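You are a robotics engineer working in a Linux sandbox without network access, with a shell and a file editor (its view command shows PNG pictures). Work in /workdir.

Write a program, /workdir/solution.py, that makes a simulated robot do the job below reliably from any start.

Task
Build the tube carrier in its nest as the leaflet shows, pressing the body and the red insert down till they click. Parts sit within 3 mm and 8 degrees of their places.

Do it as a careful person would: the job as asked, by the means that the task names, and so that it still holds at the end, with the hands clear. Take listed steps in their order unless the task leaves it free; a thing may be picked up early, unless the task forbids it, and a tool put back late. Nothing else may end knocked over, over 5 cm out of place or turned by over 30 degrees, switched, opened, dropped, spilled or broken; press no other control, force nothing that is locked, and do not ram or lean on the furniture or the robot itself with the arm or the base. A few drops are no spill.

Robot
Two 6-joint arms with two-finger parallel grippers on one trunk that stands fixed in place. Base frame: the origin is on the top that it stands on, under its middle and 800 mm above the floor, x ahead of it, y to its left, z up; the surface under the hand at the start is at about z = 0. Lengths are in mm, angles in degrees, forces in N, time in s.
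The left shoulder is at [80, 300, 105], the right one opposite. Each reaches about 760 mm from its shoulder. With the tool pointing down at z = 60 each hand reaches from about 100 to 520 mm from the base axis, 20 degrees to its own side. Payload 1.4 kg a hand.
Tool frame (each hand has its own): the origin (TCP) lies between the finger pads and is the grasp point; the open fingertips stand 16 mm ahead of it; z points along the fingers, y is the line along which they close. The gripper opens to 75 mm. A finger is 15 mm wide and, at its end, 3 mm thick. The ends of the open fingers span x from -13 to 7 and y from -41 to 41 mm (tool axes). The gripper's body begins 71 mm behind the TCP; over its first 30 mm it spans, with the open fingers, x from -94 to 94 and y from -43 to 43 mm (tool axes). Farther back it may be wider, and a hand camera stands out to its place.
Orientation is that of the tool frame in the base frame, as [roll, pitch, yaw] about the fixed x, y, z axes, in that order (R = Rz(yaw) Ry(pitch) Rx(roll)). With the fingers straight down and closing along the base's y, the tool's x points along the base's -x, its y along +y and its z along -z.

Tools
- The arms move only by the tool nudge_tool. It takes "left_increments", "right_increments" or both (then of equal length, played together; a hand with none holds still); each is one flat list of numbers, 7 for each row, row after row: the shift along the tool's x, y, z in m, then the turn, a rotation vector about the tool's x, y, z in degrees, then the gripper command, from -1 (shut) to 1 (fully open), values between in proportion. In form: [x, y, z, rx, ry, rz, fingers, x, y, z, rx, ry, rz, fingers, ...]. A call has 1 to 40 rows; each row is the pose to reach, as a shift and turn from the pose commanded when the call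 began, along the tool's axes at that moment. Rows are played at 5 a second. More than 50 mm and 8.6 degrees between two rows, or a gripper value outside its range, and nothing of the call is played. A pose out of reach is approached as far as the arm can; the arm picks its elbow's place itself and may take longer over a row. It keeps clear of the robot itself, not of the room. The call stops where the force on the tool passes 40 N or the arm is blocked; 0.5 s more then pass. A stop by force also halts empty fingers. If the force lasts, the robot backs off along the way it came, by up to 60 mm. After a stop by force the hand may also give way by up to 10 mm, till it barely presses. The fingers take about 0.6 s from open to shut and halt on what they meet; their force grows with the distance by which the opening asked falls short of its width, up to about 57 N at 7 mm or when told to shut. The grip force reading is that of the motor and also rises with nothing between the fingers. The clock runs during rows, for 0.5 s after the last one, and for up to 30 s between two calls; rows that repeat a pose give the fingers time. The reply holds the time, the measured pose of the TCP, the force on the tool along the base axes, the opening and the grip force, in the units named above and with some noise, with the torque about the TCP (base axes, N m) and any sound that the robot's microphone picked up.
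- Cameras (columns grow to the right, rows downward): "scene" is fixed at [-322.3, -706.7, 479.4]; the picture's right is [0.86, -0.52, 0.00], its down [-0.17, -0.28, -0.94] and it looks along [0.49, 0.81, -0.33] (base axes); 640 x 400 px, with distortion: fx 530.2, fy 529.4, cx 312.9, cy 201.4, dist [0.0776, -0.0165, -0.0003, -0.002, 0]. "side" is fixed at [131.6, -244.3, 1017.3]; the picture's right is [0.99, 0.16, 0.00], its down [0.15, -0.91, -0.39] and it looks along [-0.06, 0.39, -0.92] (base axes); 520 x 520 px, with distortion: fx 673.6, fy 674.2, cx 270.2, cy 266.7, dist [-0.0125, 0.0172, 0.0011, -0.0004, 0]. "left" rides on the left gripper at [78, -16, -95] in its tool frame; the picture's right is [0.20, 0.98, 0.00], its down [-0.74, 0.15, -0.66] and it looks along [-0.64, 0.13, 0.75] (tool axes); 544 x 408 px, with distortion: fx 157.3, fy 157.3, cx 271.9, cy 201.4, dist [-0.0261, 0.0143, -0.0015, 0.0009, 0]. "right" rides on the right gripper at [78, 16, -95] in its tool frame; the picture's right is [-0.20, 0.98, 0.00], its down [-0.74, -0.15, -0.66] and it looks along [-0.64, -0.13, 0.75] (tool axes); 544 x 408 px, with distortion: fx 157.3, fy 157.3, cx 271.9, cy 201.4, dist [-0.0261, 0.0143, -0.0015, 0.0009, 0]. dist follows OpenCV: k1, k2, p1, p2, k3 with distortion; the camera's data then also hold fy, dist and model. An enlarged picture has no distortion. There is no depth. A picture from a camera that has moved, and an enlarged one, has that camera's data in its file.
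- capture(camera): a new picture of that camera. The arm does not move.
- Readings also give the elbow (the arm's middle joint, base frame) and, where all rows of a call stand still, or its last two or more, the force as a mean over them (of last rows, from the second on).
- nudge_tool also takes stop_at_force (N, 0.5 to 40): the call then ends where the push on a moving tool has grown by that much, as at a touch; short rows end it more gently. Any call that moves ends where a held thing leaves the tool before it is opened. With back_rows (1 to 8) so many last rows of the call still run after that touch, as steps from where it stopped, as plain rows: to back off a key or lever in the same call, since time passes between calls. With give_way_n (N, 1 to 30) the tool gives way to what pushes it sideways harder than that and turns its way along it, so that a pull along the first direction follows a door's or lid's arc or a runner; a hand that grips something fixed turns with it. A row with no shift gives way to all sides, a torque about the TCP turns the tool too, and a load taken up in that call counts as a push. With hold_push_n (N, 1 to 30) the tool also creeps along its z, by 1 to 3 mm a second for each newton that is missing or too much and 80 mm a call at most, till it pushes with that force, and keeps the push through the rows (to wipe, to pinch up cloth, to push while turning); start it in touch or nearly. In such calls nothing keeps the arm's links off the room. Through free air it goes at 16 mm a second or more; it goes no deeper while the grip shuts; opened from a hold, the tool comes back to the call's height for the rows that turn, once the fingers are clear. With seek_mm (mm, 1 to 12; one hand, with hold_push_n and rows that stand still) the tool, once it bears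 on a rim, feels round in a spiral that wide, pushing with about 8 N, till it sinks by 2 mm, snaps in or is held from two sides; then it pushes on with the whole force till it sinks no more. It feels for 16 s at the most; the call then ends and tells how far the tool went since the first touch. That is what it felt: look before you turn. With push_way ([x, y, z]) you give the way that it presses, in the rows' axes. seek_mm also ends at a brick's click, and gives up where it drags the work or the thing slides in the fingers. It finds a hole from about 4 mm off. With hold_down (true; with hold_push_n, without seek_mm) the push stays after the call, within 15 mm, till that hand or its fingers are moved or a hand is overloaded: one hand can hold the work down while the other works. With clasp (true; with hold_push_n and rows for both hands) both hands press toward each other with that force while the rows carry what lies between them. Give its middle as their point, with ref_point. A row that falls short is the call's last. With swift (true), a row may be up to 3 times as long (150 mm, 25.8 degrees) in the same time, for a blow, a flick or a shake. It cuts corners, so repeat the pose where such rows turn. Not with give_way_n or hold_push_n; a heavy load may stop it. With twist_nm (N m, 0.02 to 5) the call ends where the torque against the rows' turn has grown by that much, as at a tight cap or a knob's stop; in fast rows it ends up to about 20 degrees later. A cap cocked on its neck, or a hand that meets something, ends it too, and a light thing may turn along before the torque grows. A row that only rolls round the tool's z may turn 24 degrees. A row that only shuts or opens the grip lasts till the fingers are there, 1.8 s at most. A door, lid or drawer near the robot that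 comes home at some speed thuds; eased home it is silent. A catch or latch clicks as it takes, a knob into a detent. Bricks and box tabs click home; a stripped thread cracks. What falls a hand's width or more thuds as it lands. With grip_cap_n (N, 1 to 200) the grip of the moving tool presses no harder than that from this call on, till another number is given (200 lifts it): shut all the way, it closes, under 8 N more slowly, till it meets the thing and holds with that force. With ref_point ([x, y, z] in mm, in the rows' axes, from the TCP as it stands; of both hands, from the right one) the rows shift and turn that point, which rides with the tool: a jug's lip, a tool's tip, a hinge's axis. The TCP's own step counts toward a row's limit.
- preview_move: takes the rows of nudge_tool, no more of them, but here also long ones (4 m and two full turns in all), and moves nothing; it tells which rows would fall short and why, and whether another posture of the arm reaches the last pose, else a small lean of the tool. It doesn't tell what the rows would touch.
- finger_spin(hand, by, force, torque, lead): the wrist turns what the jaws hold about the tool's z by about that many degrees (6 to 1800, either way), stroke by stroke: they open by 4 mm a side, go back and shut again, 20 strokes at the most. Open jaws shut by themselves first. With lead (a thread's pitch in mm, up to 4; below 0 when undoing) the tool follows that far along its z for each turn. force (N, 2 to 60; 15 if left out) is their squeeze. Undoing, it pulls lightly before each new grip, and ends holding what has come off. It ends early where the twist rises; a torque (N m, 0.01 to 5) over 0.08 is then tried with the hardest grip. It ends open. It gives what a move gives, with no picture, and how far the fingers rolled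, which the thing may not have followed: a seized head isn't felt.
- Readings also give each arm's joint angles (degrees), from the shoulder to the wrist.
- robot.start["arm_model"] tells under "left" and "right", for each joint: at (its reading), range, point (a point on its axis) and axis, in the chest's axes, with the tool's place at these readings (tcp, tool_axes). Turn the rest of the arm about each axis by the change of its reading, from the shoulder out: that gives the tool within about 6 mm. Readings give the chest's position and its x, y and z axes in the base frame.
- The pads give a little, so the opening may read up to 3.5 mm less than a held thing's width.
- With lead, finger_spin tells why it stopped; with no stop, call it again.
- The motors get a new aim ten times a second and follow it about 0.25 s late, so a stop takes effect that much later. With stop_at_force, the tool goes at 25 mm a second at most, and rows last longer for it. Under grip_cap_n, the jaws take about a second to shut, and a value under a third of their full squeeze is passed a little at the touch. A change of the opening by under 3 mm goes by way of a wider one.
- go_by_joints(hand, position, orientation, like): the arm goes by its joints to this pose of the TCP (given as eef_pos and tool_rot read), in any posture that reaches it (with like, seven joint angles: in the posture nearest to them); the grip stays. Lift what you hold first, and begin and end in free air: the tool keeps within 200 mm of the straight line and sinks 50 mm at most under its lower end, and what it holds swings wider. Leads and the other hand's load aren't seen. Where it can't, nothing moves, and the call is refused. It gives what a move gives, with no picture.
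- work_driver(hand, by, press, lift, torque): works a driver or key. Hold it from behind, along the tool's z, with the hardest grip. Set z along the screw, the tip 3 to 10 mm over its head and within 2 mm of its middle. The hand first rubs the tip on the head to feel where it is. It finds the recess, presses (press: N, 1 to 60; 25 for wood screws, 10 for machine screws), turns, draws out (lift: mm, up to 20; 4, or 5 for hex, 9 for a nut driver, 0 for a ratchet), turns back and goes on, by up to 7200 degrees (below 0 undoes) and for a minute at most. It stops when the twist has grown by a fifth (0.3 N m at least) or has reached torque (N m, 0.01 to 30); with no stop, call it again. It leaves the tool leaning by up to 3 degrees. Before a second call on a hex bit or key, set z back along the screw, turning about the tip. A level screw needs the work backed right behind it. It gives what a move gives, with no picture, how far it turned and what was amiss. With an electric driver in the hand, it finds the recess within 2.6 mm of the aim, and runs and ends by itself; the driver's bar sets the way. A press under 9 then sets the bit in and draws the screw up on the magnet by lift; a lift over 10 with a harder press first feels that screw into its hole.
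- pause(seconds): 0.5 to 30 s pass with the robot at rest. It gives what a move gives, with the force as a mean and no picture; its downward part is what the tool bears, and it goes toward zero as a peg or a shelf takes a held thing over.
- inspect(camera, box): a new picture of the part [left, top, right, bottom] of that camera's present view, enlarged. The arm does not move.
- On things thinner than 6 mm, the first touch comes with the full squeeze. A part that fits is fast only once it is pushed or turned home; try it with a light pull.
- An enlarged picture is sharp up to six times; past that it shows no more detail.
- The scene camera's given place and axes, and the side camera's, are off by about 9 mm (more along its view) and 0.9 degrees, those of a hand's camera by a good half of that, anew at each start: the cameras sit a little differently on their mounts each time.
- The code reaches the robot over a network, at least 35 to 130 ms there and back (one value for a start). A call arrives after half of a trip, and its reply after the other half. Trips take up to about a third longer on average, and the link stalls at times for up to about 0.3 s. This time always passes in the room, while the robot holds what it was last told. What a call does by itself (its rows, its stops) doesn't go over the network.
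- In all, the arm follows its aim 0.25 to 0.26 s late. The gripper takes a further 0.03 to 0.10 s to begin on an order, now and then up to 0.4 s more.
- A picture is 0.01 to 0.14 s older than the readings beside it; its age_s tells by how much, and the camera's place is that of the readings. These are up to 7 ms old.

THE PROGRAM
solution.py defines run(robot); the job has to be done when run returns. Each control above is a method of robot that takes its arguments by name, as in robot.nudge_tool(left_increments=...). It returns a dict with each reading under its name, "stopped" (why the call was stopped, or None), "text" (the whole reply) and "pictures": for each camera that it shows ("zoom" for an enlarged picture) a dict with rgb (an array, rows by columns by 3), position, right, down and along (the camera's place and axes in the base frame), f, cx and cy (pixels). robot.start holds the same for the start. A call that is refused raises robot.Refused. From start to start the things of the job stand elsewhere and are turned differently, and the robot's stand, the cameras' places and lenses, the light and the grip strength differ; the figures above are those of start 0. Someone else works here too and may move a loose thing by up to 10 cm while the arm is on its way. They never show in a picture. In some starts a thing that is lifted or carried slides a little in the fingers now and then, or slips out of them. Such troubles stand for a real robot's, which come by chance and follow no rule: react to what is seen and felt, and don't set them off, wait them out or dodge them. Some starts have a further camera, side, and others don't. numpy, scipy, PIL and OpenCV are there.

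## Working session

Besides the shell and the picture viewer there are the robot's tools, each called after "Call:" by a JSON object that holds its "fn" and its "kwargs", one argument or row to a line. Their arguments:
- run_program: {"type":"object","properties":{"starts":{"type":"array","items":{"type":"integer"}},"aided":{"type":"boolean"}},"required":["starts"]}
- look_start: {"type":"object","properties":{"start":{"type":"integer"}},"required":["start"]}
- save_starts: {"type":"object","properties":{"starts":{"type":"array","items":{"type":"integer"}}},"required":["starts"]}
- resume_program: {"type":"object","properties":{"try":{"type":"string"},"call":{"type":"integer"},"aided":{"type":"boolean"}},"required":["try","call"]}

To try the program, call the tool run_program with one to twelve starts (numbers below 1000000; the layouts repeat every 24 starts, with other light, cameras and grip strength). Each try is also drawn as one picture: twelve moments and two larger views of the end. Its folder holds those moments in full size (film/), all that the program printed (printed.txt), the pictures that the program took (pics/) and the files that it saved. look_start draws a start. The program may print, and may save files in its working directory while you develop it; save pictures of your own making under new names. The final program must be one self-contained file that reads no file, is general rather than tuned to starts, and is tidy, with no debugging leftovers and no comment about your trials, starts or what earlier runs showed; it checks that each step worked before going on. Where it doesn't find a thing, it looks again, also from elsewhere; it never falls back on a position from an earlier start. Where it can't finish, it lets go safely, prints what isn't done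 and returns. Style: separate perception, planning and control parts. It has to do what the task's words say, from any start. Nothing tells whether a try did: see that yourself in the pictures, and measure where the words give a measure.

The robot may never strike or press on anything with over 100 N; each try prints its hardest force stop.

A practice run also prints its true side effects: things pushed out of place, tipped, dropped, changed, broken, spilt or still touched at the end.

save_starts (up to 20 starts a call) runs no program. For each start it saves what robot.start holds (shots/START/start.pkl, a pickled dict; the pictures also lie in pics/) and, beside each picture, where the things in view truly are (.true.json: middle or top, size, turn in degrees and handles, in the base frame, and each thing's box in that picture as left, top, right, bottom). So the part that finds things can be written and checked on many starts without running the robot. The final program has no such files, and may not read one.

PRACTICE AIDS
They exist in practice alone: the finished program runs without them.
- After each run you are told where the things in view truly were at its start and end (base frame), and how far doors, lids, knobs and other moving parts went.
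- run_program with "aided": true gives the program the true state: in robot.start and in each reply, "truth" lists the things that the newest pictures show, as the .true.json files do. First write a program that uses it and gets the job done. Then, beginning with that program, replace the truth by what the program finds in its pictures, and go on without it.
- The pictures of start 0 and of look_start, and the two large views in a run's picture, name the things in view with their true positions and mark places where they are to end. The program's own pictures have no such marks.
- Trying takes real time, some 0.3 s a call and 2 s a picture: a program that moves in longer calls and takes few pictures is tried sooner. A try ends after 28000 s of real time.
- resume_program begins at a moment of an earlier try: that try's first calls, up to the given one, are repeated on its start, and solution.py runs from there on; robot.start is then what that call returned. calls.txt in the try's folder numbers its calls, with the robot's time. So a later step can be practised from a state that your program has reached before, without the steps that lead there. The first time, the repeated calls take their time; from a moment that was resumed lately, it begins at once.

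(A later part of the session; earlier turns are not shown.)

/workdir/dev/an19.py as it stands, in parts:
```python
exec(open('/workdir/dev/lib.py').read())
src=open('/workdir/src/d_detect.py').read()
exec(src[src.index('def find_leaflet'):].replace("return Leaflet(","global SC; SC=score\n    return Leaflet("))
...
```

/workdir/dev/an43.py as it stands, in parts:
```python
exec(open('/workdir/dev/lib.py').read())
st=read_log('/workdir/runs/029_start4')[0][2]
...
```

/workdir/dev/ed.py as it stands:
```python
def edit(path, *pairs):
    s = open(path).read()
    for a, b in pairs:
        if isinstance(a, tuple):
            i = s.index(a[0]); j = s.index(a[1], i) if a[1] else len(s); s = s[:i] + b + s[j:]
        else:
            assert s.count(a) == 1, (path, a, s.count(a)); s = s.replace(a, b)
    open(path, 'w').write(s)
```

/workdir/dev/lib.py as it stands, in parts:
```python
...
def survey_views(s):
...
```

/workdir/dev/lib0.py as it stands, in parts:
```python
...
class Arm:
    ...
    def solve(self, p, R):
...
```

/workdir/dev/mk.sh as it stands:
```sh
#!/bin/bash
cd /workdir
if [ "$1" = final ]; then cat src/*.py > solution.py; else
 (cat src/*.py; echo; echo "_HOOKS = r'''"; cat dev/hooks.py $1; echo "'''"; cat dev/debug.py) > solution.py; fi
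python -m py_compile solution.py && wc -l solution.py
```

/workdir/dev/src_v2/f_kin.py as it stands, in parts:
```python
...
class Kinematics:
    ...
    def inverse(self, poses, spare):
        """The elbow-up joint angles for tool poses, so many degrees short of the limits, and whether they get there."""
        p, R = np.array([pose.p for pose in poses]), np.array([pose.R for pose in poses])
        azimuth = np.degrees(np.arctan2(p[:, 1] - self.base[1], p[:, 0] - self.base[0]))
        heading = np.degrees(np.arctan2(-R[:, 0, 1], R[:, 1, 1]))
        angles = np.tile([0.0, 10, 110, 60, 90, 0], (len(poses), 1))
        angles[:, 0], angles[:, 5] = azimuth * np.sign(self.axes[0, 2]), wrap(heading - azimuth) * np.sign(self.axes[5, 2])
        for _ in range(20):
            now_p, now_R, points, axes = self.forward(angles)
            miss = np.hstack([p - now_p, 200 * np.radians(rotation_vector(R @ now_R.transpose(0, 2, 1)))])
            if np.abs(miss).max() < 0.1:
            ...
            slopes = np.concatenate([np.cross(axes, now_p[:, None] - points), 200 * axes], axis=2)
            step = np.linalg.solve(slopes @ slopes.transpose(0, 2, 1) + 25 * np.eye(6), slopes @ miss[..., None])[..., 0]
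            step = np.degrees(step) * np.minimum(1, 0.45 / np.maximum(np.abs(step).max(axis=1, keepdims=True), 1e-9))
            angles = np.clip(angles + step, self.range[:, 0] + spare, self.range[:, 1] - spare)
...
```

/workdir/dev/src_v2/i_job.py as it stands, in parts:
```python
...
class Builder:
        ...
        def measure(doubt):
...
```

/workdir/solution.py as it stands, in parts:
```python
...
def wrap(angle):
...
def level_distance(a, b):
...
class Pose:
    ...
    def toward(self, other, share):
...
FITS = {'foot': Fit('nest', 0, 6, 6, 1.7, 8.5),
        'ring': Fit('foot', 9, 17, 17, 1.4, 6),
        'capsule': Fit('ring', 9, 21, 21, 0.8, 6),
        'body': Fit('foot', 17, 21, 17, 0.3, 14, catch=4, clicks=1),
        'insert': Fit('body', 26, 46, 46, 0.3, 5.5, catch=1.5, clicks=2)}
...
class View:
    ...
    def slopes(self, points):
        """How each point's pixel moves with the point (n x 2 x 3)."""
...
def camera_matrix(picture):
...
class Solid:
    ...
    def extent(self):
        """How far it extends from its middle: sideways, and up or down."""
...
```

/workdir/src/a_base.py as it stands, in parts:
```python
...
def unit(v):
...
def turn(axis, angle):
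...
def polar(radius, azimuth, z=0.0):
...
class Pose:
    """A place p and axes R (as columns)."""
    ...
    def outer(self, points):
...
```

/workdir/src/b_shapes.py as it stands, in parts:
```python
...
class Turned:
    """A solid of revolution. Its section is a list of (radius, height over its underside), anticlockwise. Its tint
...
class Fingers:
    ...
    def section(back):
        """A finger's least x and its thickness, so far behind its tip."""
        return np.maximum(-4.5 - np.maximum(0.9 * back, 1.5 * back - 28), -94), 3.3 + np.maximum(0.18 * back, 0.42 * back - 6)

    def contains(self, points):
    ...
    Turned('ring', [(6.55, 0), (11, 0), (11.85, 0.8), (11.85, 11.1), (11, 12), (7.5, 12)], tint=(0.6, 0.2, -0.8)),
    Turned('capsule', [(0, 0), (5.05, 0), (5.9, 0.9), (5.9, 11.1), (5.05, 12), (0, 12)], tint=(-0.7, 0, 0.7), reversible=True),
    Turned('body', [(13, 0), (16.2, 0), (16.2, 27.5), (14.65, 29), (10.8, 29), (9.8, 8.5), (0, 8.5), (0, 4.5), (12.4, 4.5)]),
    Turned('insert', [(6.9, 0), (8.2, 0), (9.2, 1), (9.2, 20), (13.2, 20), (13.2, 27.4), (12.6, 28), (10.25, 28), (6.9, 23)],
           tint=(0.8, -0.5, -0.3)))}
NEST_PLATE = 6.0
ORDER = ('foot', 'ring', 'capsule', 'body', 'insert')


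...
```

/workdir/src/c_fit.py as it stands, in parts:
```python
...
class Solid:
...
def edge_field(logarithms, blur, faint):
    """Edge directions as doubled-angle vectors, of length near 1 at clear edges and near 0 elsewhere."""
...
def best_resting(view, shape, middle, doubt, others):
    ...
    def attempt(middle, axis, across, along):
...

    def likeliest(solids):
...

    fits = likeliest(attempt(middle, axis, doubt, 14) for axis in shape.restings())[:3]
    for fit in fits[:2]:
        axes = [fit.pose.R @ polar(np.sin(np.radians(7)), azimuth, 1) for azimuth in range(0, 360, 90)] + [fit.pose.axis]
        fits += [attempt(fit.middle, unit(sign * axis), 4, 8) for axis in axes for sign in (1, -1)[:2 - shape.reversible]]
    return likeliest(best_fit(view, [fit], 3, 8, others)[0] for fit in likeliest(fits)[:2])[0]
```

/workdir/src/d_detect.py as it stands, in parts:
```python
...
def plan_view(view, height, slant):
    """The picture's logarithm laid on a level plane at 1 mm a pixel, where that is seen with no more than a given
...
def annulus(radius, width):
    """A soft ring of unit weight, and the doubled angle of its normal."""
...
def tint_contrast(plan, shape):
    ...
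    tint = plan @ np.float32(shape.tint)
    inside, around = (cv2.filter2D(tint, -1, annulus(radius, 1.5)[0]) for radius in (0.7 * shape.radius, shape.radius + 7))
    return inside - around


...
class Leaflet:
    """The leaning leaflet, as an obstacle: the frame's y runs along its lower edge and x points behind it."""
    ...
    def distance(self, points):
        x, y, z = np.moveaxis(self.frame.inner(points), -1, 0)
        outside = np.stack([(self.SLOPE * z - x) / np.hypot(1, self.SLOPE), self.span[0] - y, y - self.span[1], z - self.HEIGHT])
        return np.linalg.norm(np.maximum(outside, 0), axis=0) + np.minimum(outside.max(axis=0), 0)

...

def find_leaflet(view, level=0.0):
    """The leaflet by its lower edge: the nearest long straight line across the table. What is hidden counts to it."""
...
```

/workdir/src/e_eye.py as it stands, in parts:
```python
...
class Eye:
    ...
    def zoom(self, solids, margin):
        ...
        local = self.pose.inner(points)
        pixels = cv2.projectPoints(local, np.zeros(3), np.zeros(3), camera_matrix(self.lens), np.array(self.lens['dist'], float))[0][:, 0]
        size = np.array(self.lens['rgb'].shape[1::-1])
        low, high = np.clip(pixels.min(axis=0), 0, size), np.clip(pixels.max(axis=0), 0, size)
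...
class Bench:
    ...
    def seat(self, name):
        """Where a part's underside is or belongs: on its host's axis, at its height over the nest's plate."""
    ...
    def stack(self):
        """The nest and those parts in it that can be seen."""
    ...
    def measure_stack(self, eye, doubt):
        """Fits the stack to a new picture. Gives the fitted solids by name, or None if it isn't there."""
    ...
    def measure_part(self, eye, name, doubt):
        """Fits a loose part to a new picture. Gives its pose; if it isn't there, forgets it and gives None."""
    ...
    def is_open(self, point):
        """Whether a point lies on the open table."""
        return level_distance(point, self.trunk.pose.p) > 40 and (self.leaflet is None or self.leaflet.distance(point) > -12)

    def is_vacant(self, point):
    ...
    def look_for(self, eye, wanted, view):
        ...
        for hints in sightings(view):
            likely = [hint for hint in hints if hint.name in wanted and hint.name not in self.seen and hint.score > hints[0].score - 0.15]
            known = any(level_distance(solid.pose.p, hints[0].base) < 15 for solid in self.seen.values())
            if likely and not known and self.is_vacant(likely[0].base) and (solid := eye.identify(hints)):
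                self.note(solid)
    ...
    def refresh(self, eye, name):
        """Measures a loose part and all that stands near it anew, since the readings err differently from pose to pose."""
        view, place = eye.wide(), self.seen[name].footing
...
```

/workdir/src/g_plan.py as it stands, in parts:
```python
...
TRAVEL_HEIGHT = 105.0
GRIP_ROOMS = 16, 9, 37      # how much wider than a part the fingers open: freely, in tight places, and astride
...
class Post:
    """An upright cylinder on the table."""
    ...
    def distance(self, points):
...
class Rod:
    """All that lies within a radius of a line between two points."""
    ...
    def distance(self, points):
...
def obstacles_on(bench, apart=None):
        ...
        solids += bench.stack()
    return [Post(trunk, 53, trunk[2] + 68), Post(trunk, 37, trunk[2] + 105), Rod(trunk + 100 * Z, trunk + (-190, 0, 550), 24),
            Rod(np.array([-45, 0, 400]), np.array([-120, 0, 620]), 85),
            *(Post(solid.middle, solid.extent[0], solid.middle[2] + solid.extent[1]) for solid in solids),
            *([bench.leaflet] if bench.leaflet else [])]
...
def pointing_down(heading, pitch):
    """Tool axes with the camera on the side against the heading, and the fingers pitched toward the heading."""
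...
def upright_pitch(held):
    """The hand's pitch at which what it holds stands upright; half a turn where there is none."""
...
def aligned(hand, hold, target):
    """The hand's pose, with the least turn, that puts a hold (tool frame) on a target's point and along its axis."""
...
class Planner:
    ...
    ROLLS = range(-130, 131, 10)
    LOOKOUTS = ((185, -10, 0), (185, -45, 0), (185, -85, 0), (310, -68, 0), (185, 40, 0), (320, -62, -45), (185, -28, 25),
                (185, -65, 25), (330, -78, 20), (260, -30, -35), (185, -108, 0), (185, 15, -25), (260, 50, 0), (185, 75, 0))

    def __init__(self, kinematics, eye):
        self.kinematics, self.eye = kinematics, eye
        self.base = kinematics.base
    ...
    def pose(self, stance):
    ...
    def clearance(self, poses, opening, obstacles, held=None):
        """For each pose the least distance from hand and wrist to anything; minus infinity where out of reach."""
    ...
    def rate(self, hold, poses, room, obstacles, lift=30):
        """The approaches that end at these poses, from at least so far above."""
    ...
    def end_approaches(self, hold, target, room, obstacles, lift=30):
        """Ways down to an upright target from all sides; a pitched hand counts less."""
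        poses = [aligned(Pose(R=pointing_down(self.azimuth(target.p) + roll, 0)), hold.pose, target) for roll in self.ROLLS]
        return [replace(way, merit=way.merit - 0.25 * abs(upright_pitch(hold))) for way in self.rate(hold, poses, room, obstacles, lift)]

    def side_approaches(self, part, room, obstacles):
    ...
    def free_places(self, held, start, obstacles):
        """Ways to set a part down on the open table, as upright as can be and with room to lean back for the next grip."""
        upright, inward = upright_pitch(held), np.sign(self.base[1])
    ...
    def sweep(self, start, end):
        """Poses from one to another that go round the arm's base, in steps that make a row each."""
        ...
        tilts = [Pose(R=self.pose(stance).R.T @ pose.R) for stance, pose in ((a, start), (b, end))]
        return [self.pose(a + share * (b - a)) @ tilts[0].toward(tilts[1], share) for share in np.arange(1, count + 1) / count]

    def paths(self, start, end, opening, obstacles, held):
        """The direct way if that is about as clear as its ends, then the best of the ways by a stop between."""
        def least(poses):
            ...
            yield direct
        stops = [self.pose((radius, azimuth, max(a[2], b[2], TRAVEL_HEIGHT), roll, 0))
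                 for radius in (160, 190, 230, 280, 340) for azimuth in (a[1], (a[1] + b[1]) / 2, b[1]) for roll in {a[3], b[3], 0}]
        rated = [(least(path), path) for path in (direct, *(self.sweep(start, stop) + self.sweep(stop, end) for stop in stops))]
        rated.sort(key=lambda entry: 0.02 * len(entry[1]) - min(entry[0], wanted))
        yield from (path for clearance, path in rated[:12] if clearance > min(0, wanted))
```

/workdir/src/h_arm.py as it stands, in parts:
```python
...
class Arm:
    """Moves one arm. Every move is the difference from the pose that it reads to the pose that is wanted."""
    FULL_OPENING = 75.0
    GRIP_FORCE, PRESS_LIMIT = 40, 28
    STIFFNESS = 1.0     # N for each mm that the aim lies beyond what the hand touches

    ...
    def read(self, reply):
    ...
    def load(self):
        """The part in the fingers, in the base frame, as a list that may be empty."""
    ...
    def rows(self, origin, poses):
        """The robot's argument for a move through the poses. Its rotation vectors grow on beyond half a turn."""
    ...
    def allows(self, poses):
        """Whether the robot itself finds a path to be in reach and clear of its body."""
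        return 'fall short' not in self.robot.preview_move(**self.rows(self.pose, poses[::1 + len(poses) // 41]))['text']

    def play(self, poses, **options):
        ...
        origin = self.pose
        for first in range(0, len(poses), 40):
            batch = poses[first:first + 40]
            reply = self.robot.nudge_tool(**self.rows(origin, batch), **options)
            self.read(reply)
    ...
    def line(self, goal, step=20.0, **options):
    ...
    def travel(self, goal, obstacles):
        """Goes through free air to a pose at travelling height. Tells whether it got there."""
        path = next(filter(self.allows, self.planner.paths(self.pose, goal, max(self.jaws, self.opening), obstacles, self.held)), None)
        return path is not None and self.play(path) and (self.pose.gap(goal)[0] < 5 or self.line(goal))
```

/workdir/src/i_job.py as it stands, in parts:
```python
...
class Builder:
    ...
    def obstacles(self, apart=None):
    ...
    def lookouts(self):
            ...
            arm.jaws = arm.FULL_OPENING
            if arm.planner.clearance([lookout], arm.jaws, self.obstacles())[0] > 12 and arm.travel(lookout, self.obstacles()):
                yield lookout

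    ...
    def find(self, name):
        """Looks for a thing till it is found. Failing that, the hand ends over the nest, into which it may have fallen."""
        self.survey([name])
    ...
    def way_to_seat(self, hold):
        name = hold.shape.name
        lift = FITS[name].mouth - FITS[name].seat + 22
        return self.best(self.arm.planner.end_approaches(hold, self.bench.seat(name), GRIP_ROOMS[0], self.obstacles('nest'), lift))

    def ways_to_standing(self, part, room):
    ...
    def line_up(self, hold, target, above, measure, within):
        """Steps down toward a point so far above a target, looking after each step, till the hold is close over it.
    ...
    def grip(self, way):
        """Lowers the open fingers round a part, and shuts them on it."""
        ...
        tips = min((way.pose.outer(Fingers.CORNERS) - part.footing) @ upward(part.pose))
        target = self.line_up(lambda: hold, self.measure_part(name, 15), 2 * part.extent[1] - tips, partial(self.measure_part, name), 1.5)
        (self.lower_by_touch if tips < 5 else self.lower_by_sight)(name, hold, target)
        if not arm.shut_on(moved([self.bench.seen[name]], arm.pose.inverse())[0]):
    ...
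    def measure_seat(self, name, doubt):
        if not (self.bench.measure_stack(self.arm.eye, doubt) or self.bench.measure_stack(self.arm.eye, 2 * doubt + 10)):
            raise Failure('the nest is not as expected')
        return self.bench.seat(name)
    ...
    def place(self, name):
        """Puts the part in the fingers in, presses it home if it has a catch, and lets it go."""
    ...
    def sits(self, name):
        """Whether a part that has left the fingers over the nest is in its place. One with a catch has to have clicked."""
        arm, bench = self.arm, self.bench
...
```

```bash
cd /workdir; cp -r src dev/src_v3; python - <<'P'
exec(open('dev/ed.py').read())
edit('src/b_shapes.py',
("""        return np.maximum(-4.5 - np.maximum(0.9 * back, 1.5 * back - 28), -94), 3.3 + np.maximum(0.18 * back, 0.42 * back - 6)
""","""        least_x = np.maximum(-4.5 - np.maximum(0.9 * back, 1.5 * back - 28), -94)
        return least_x, 3.3 + np.maximum(0.18 * back, 0.42 * back - 6)
"""),
(("    Turned('capsule'","NEST_PLATE"),"""    Turned('capsule', [(0, 0), (5.05, 0), (5.9, 0.9), (5.9, 11.1), (5.05, 12), (0, 12)],
           tint=(-0.7, 0, 0.7), reversible=True),
    Turned('body', [(13, 0), (16.2, 0), (16.2, 27.5), (14.65, 29), (10.8, 29), (9.8, 8.5), (0, 8.5), (0, 4.5),
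                    (12.4, 4.5)]),
    Turned('insert', [(6.9, 0), (8.2, 0), (9.2, 1), (9.2, 20), (13.2, 20), (13.2, 27.4), (12.6, 28), (10.25, 28),
                      (6.9, 23)], tint=(0.8, -0.5, -0.3)))}
"""))
edit('src/c_fit.py',
(("    for fit in fits[:2]:\n","    return likeliest(best_fit"),"""    senses = (1,) if shape.reversible else (1, -1)
    for fit in fits[:2]:
        axes = [fit.pose.R @ polar(0.12, azimuth, 1) for azimuth in range(0, 360, 90)] + [fit.pose.axis]
        fits += [attempt(fit.middle, unit(sense * axis), 4, 8) for axis in axes for sense in senses]
"""))
edit('src/d_detect.py',
("""    inside, around = (cv2.filter2D(tint, -1, annulus(radius, 1.5)[0]) for radius in (0.7 * shape.radius, shape.radius + 7))
    return inside - around
""","""    inside, around = annulus(0.7 * shape.radius, 1.5)[0], annulus(shape.radius + 7, 1.5)[0]
    return cv2.filter2D(tint, -1, inside) - cv2.filter2D(tint, -1, around)
"""),
("""        outside = np.stack([(self.SLOPE * z - x) / np.hypot(1, self.SLOPE), self.span[0] - y, y - self.span[1], z - self.HEIGHT])
""","""        before = (self.SLOPE * z - x) / np.hypot(1, self.SLOPE)
        outside = np.stack([before, self.span[0] - y, y - self.span[1], z - self.HEIGHT])
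"""),
(("def find_leaflet(",None),'''def find_leaflet(view, origin):
    """The leaflet by its lower edge: the nearest long straight line across the table, ahead of a point on it. What
    is hidden of that line counts to it."""
    plan, seen, corner = plan_view(view, origin[2], slant=2.4)
    field = np.dstack([*edge_field(plan, 1.2, 0.015), seen]).astype(np.float32)
    offsets, steps = np.arange(130, 420), np.arange(-520, 420, 4)
    window, lines = Leaflet.WIDTH // 4, []
    for yaw in np.arange(-32, 32, 0.5):
        frame = Pose(origin, turn(Z, yaw))
        warp = np.column_stack([4 * frame.R[:2, 1], frame.R[:2, 0], frame.outer((offsets[0], steps[0], 0))[:2] - corner])
        turned = cv2.warpAffine(field, warp, (len(steps), len(offsets)), flags=cv2.INTER_LINEAR | cv2.WARP_INVERSE_MAP)
        agreement = np.maximum(turned @ polar(1, 2 * yaw), 0)
        sums = np.cumsum(turned[..., 2] * (agreement - 0.3), axis=1)
        sums = sums[:, window:] - sums[:, :-window]
        lines += [(sums[i].max(), yaw, offsets[i], sums[i]) for i in np.nonzero(sums.max(axis=1) > 10)[0]]
    if not lines:
        return None
    best, yaw, _, _ = max(lines, key=lambda line: line[0])
    parallel = [line for line in lines if line[1] == yaw and line[0] > 0.6 * best]
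    score, _, offset, row = min(parallel, key=lambda line: line[2])
    starts = steps[:-window][row > score - 2]
    return Leaflet(Pose(origin, turn(Z, yaw)) @ Pose(offset * X), (starts.min(), starts.max() + Leaflet.WIDTH))


'''))
P
grep -n "find_leaflet" src/*.py dev/an2*.py dev/an1*.py | head; python - <<'P'
import pickle
T=pickle.load(open('/workdir/dev/truths.pkl','rb'))
print([(s,t['centre'][:2],t['yaw']) for s in T for t in T[s] if 'leaflet' in t['name']])
P
```

```text
src/d_detect.py:114:def find_leaflet(view, origin):
src/e_eye.py:241:            leaflet = find_leaflet(view, place[2])
src/i_job.py:45:            bench.leaflet = bench.leaflet or find_leaflet(view)
dev/an21.py:25:        leaflet = leaflet or find_leaflet(v)
dev/an26.py:9:        leaflet = leaflet or find_leaflet(v)
dev/an19.py:3:exec(src[src.index('def find_leaflet'):].replace("return Leaflet(","global SC; SC=score\n    return Leaflet("))
dev/an19.py:10:        l=find_leaflet(v)
[(0, [407.0, 227.0], -92.0), (1, [431.0, 237.0], -89.0), (2, [454.0, 302.0], -90.0), (3, [357.0, 224.0], -93.0), (4, [408.0, 328.0], -92.0), (5, [461.0, 305.0], -89.0), (6, [404.0, 211.0], -92.0), (7, [458.0, 169.0], -77.0), (8, [464.0, 250.0], -90.0), (9, [443.0, 288.0], -94.0), (10, [431.0, 216.0], -90.0), (11, [467.0, 238.0], -76.0), (12, [449.0, 320.0], -90.0), (13, [387.0, 344.0], -94.0), (14, [444.0, 206.0], -92.0), (15, [471.0, 269.0], -83.0), (16, [449.0, 475.0], -84.0), (17, [447.0, 228.0], -88.0), (18, [481.0, 184.0], -83.0), (19, [461.0, 254.0], -86.0), (20, [394.0, 211.0], -89.0), (21, [412.0, 392.0], -86.0), (22, [449.0, 320.0], -90.0), (23, [422.0, 237.0], -83.0)]
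```

```bash
cd /workdir; python - <<'P'
exec(open('dev/ed.py').read())
edit('src/e_eye.py',
("""        pixels = cv2.projectPoints(local, np.zeros(3), np.zeros(3), camera_matrix(self.lens), np.array(self.lens['dist'], float))[0][:, 0]
""","""        distortion = np.array(self.lens['dist'], float)
        pixels = cv2.projectPoints(local, np.zeros(3), np.zeros(3), camera_matrix(self.lens), distortion)[0][:, 0]
"""),
("""        return level_distance(point, self.trunk.pose.p) > 40 and (self.leaflet is None or self.leaflet.distance(point) > -12)
""","""        behind_leaflet = self.leaflet is not None and self.leaflet.distance(point) < -12
        return level_distance(point, self.trunk.pose.p) > 40 and not behind_leaflet
"""),
("""            likely = [hint for hint in hints if hint.name in wanted and hint.name not in self.seen and hint.score > hints[0].score - 0.15]
""","""            likely = [hint for hint in hints
                      if hint.name in wanted and hint.name not in self.seen and hint.score > hints[0].score - 0.15]
"""),
('''"""Measures a loose part and all that stands near it anew, since the readings err differently from pose to pose."""''',
 '''"""Measures a loose part and all that stands near it anew, since the readings err differently in each pose."""'''),
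("leaflet = find_leaflet(view, place[2])","leaflet = find_leaflet(view, eye.arm.kinematics.base + place[2] * Z)"))
edit('src/f_kin.py',
("""        angles[:, 0], angles[:, 5] = azimuth * np.sign(self.axes[0, 2]), wrap(heading - azimuth) * np.sign(self.axes[5, 2])
""","""        angles[:, 0] = azimuth * np.sign(self.axes[0, 2])
        angles[:, 5] = wrap(heading - azimuth) * np.sign(self.axes[5, 2])
"""),
("""            step = np.linalg.solve(slopes @ slopes.transpose(0, 2, 1) + 25 * np.eye(6), slopes @ miss[..., None])[..., 0]
""","""            damped = slopes @ slopes.transpose(0, 2, 1) + 25 * np.eye(6)
            step = np.linalg.solve(damped, slopes @ miss[..., None])[..., 0]
"""))
edit('src/g_plan.py',
("""    return [Post(trunk, 53, trunk[2] + 68), Post(trunk, 37, trunk[2] + 105), Rod(trunk + 100 * Z, trunk + (-190, 0, 550), 24),
            Rod(np.array([-45, 0, 400]), np.array([-120, 0, 620]), 85),
""","""    return [Post(trunk, 53, trunk[2] + 68), Post(trunk, 37, trunk[2] + 105),
            Rod(trunk + 100 * Z, trunk + (-190, 0, 550), 24), Rod(trunk + (-45, 0, 400), trunk + (-120, 0, 620), 85),
"""),
(("    LOOKOUTS = (","    def __init__(self, kinematics"),"""    LOOKOUTS = ((185, -10, 0), (185, -45, 0), (185, -85, 0), (310, -68, 0), (185, 40, 0), (320, -62, -45),
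                (185, -28, 25), (185, -65, 25), (330, -78, 20), (260, -30, -35), (185, -108, 0), (185, 15, -25),
                (260, 50, 0), (185, 75, 0))     # radius, azimuth, roll

"""),
("""        poses = [aligned(Pose(R=pointing_down(self.azimuth(target.p) + roll, 0)), hold.pose, target) for roll in self.ROLLS]
        return [replace(way, merit=way.merit - 0.25 * abs(upright_pitch(hold))) for way in self.rate(hold, poses, room, obstacles, lift)]
""","""        hands = [Pose(R=pointing_down(self.azimuth(target.p) + roll, 0)) for roll in self.ROLLS]
        ways = self.rate(hold, [aligned(hand, hold.pose, target) for hand in hands], room, obstacles, lift)
        return [replace(way, merit=way.merit - 0.25 * abs(upright_pitch(hold))) for way in ways]
"""),
('''"""Ways to set a part down on the open table, as upright as can be and with room to lean back for the next grip."""''',
 '''"""Ways to set a part down on the table, as upright as can be and with room to lean back for the next grip."""'''),
("""        return [self.pose(a + share * (b - a)) @ tilts[0].toward(tilts[1], share) for share in np.arange(1, count + 1) / count]
""","""        shares = np.arange(1, count + 1) / count
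        return [self.pose(a + share * (b - a)) @ tilts[0].toward(tilts[1], share) for share in shares]
"""),
("""        stops = [self.pose((radius, azimuth, max(a[2], b[2], TRAVEL_HEIGHT), roll, 0))
                 for radius in (160, 190, 230, 280, 340) for azimuth in (a[1], (a[1] + b[1]) / 2, b[1]) for roll in {a[3], b[3], 0}]
        rated = [(least(path), path) for path in (direct, *(self.sweep(start, stop) + self.sweep(stop, end) for stop in stops))]
""","""        stops = [self.pose((radius, azimuth, max(a[2], b[2], TRAVEL_HEIGHT), roll, 0))
                 for radius in (160, 190, 230, 280, 340)
                 for azimuth in (a[1], (a[1] + b[1]) / 2, b[1])
                 for roll in {a[3], b[3], 0}]
        detours = [self.sweep(start, stop) + self.sweep(stop, end) for stop in stops]
        rated = [(least(path), path) for path in (direct, *detours)]
"""))
edit('src/h_arm.py',
("""        return 'fall short' not in self.robot.preview_move(**self.rows(self.pose, poses[::1 + len(poses) // 41]))['text']
""","""        rows = self.rows(self.pose, poses[::1 + len(poses) // (self.ROWS + 1)])
        return 'fall short' not in self.robot.preview_move(**rows)['text']
"""),
("""        for first in range(0, len(poses), 40):
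            batch = poses[first:first + 40]
""","""        for first in range(0, len(poses), self.ROWS):
            batch = poses[first:first + self.ROWS]
"""),
("""    FULL_OPENING = 75.0
""","""    FULL_OPENING = 75.0
    ROWS = 40           # the most that a call takes
"""),
("""        path = next(filter(self.allows, self.planner.paths(self.pose, goal, max(self.jaws, self.opening), obstacles, self.held)), None)
""","""        paths = self.planner.paths(self.pose, goal, max(self.jaws, self.opening), obstacles, self.held)
        path = next(filter(self.allows, paths), None)
"""))
edit('src/i_job.py',
("""            if arm.planner.clearance([lookout], arm.jaws, self.obstacles())[0] > 12 and arm.travel(lookout, self.obstacles()):
""","""            obstacles = self.obstacles()
            if arm.planner.clearance([lookout], arm.jaws, obstacles)[0] > 12 and arm.travel(lookout, obstacles):
"""),
("find_leaflet(view)","find_leaflet(view, self.arm.kinematics.base)"),
('''"""Looks for a thing till it is found. Failing that, the hand ends over the nest, into which it may have fallen."""''',
 '''"""Looks for a thing till it is found. Failing that, the hand ends over the nest, where it may have fallen."""'''),
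("""        name = hold.shape.name
        lift = FITS[name].mouth - FITS[name].seat + 22
        return self.best(self.arm.planner.end_approaches(hold, self.bench.seat(name), GRIP_ROOMS[0], self.obstacles('nest'), lift))
""","""        fit, seat = FITS[hold.shape.name], self.bench.seat(hold.shape.name)
        lift = fit.mouth - fit.seat + 22
        return self.best(self.arm.planner.end_approaches(hold, seat, GRIP_ROOMS[0], self.obstacles('nest'), lift))
"""),
("""        target = self.line_up(lambda: hold, self.measure_part(name, 15), 2 * part.extent[1] - tips, partial(self.measure_part, name), 1.5)
""","""        measure = partial(self.measure_part, name)
        target = self.line_up(lambda: hold, measure(15), 2 * part.extent[1] - tips, measure, 1.5)
"""),
("""        if not (self.bench.measure_stack(self.arm.eye, doubt) or self.bench.measure_stack(self.arm.eye, 2 * doubt + 10)):
""","""        if not any(self.bench.measure_stack(self.arm.eye, within) for within in (doubt, 2 * doubt + 10)):
"""),
('''"""Whether a part that has left the fingers over the nest is in its place. One with a catch has to have clicked."""''',
 '''"""Whether a part that left the fingers over the nest is in its place. One with a catch has to have clicked."""'''))
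P
dev/mk.sh final; python dev/names.py solution.py; grep -n '.\{121,\}' src/*.py
cat > dev/an44.py <<'P'
exec(open('/workdir/dev/lib.py').read())
new=find_leaflet
src=open('/workdir/dev/src_v3/d_detect.py').read(); exec(src[src.index('def find_leaflet'):]); old=find_leaflet
for s in range(24):
    T,views=survey_views(s)
    for v in views[:3]:
        a,b=old(v),new(v,np.array([60,300,0.]))
        if a or b: break
    f=lambda l: l and (l.frame.outer([(0,l.span[0],0),(0,l.span[1],0)])[:,:2].round().ravel())
    print(s,f(a),f(b))
P
python dev/an44.py
```

```text
1681 solution.py
undefined: set()
unused: ['run']
src/d_detect.py:123:        warp = np.column_stack([4 * frame.R[:2, 1], frame.R[:2, 0], frame.outer((offsets[0], steps[0], 0))[:2] - corner])
0 [292.   3. 312. 447.] [292.   6. 312. 449.]
1 [323.  12. 311. 464.] [324.  15. 312. 459.]
2 [348.  69. 352. 517.] [348.  69. 352. 513.]
3 [250.   8. 278. 475.] [250.   8. 278. 479.]
4 [294.  88. 305. 544.] [294.  90. 306. 546.]
5 [362.  63. 358. 511.] [362.  63. 358. 511.]
6 [303.  -8. 303. 448.] [303.  -8. 303. 448.]
7 [447. -58. 304. 358.] [445. -60. 306. 357.]
8 [346.  36. 362. 483.] [346.  38. 362. 486.]
9 [316.  67. 351. 513.] [316.  67. 351. 514.]
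10 [314. -11. 330. 425.] [314. -13. 330. 427.]
11 [410.  -4. 320. 439.] [410.  -4. 320. 439.]
12 [349.  84. 333. 536.] [349.  86. 333. 534.]
13 [267. 139. 294. 591.] [267. 143. 294. 590.]
14 [320. -14. 355. 429.] [321. -13. 356. 429.]
15 [371.  31. 347. 478.] [370.  32. 347. 479.]
16 [374. 244. 350. 707.] [374. 244. 350. 708.]
17 [353.   1. 341. 445.] [353.   4. 341. 443.]
18 [378. -66. 366. 382.] [378. -68. 366. 380.]
19 [369.  18. 342. 461.] [369.  18. 342. 461.]
20 [295. -25. 291. 419.] [295. -26. 291. 418.]
21 [334. 167. 263. 613.] [334. 165. 264. 612.]
22 [353.  85. 341. 529.] [353.  84. 341. 531.]
23 [348.  -1. 291. 435.] [348.  -1. 290. 435.]
```

```bash
cd /workdir; python - <<'P'
exec(open('dev/ed.py').read())
edit('src/d_detect.py',("""        warp = np.column_stack([4 * frame.R[:2, 1], frame.R[:2, 0], frame.outer((offsets[0], steps[0], 0))[:2] - corner])
""","""        first = frame.outer((offsets[0], steps[0], 0))[:2] - corner
        warp = np.column_stack([4 * frame.R[:2, 1], frame.R[:2, 0], first])
"""))
P
rm -rf runs/017_* runs/018_* runs/019_* ; dev/mk.sh
```

```text
1783 solution.py
```

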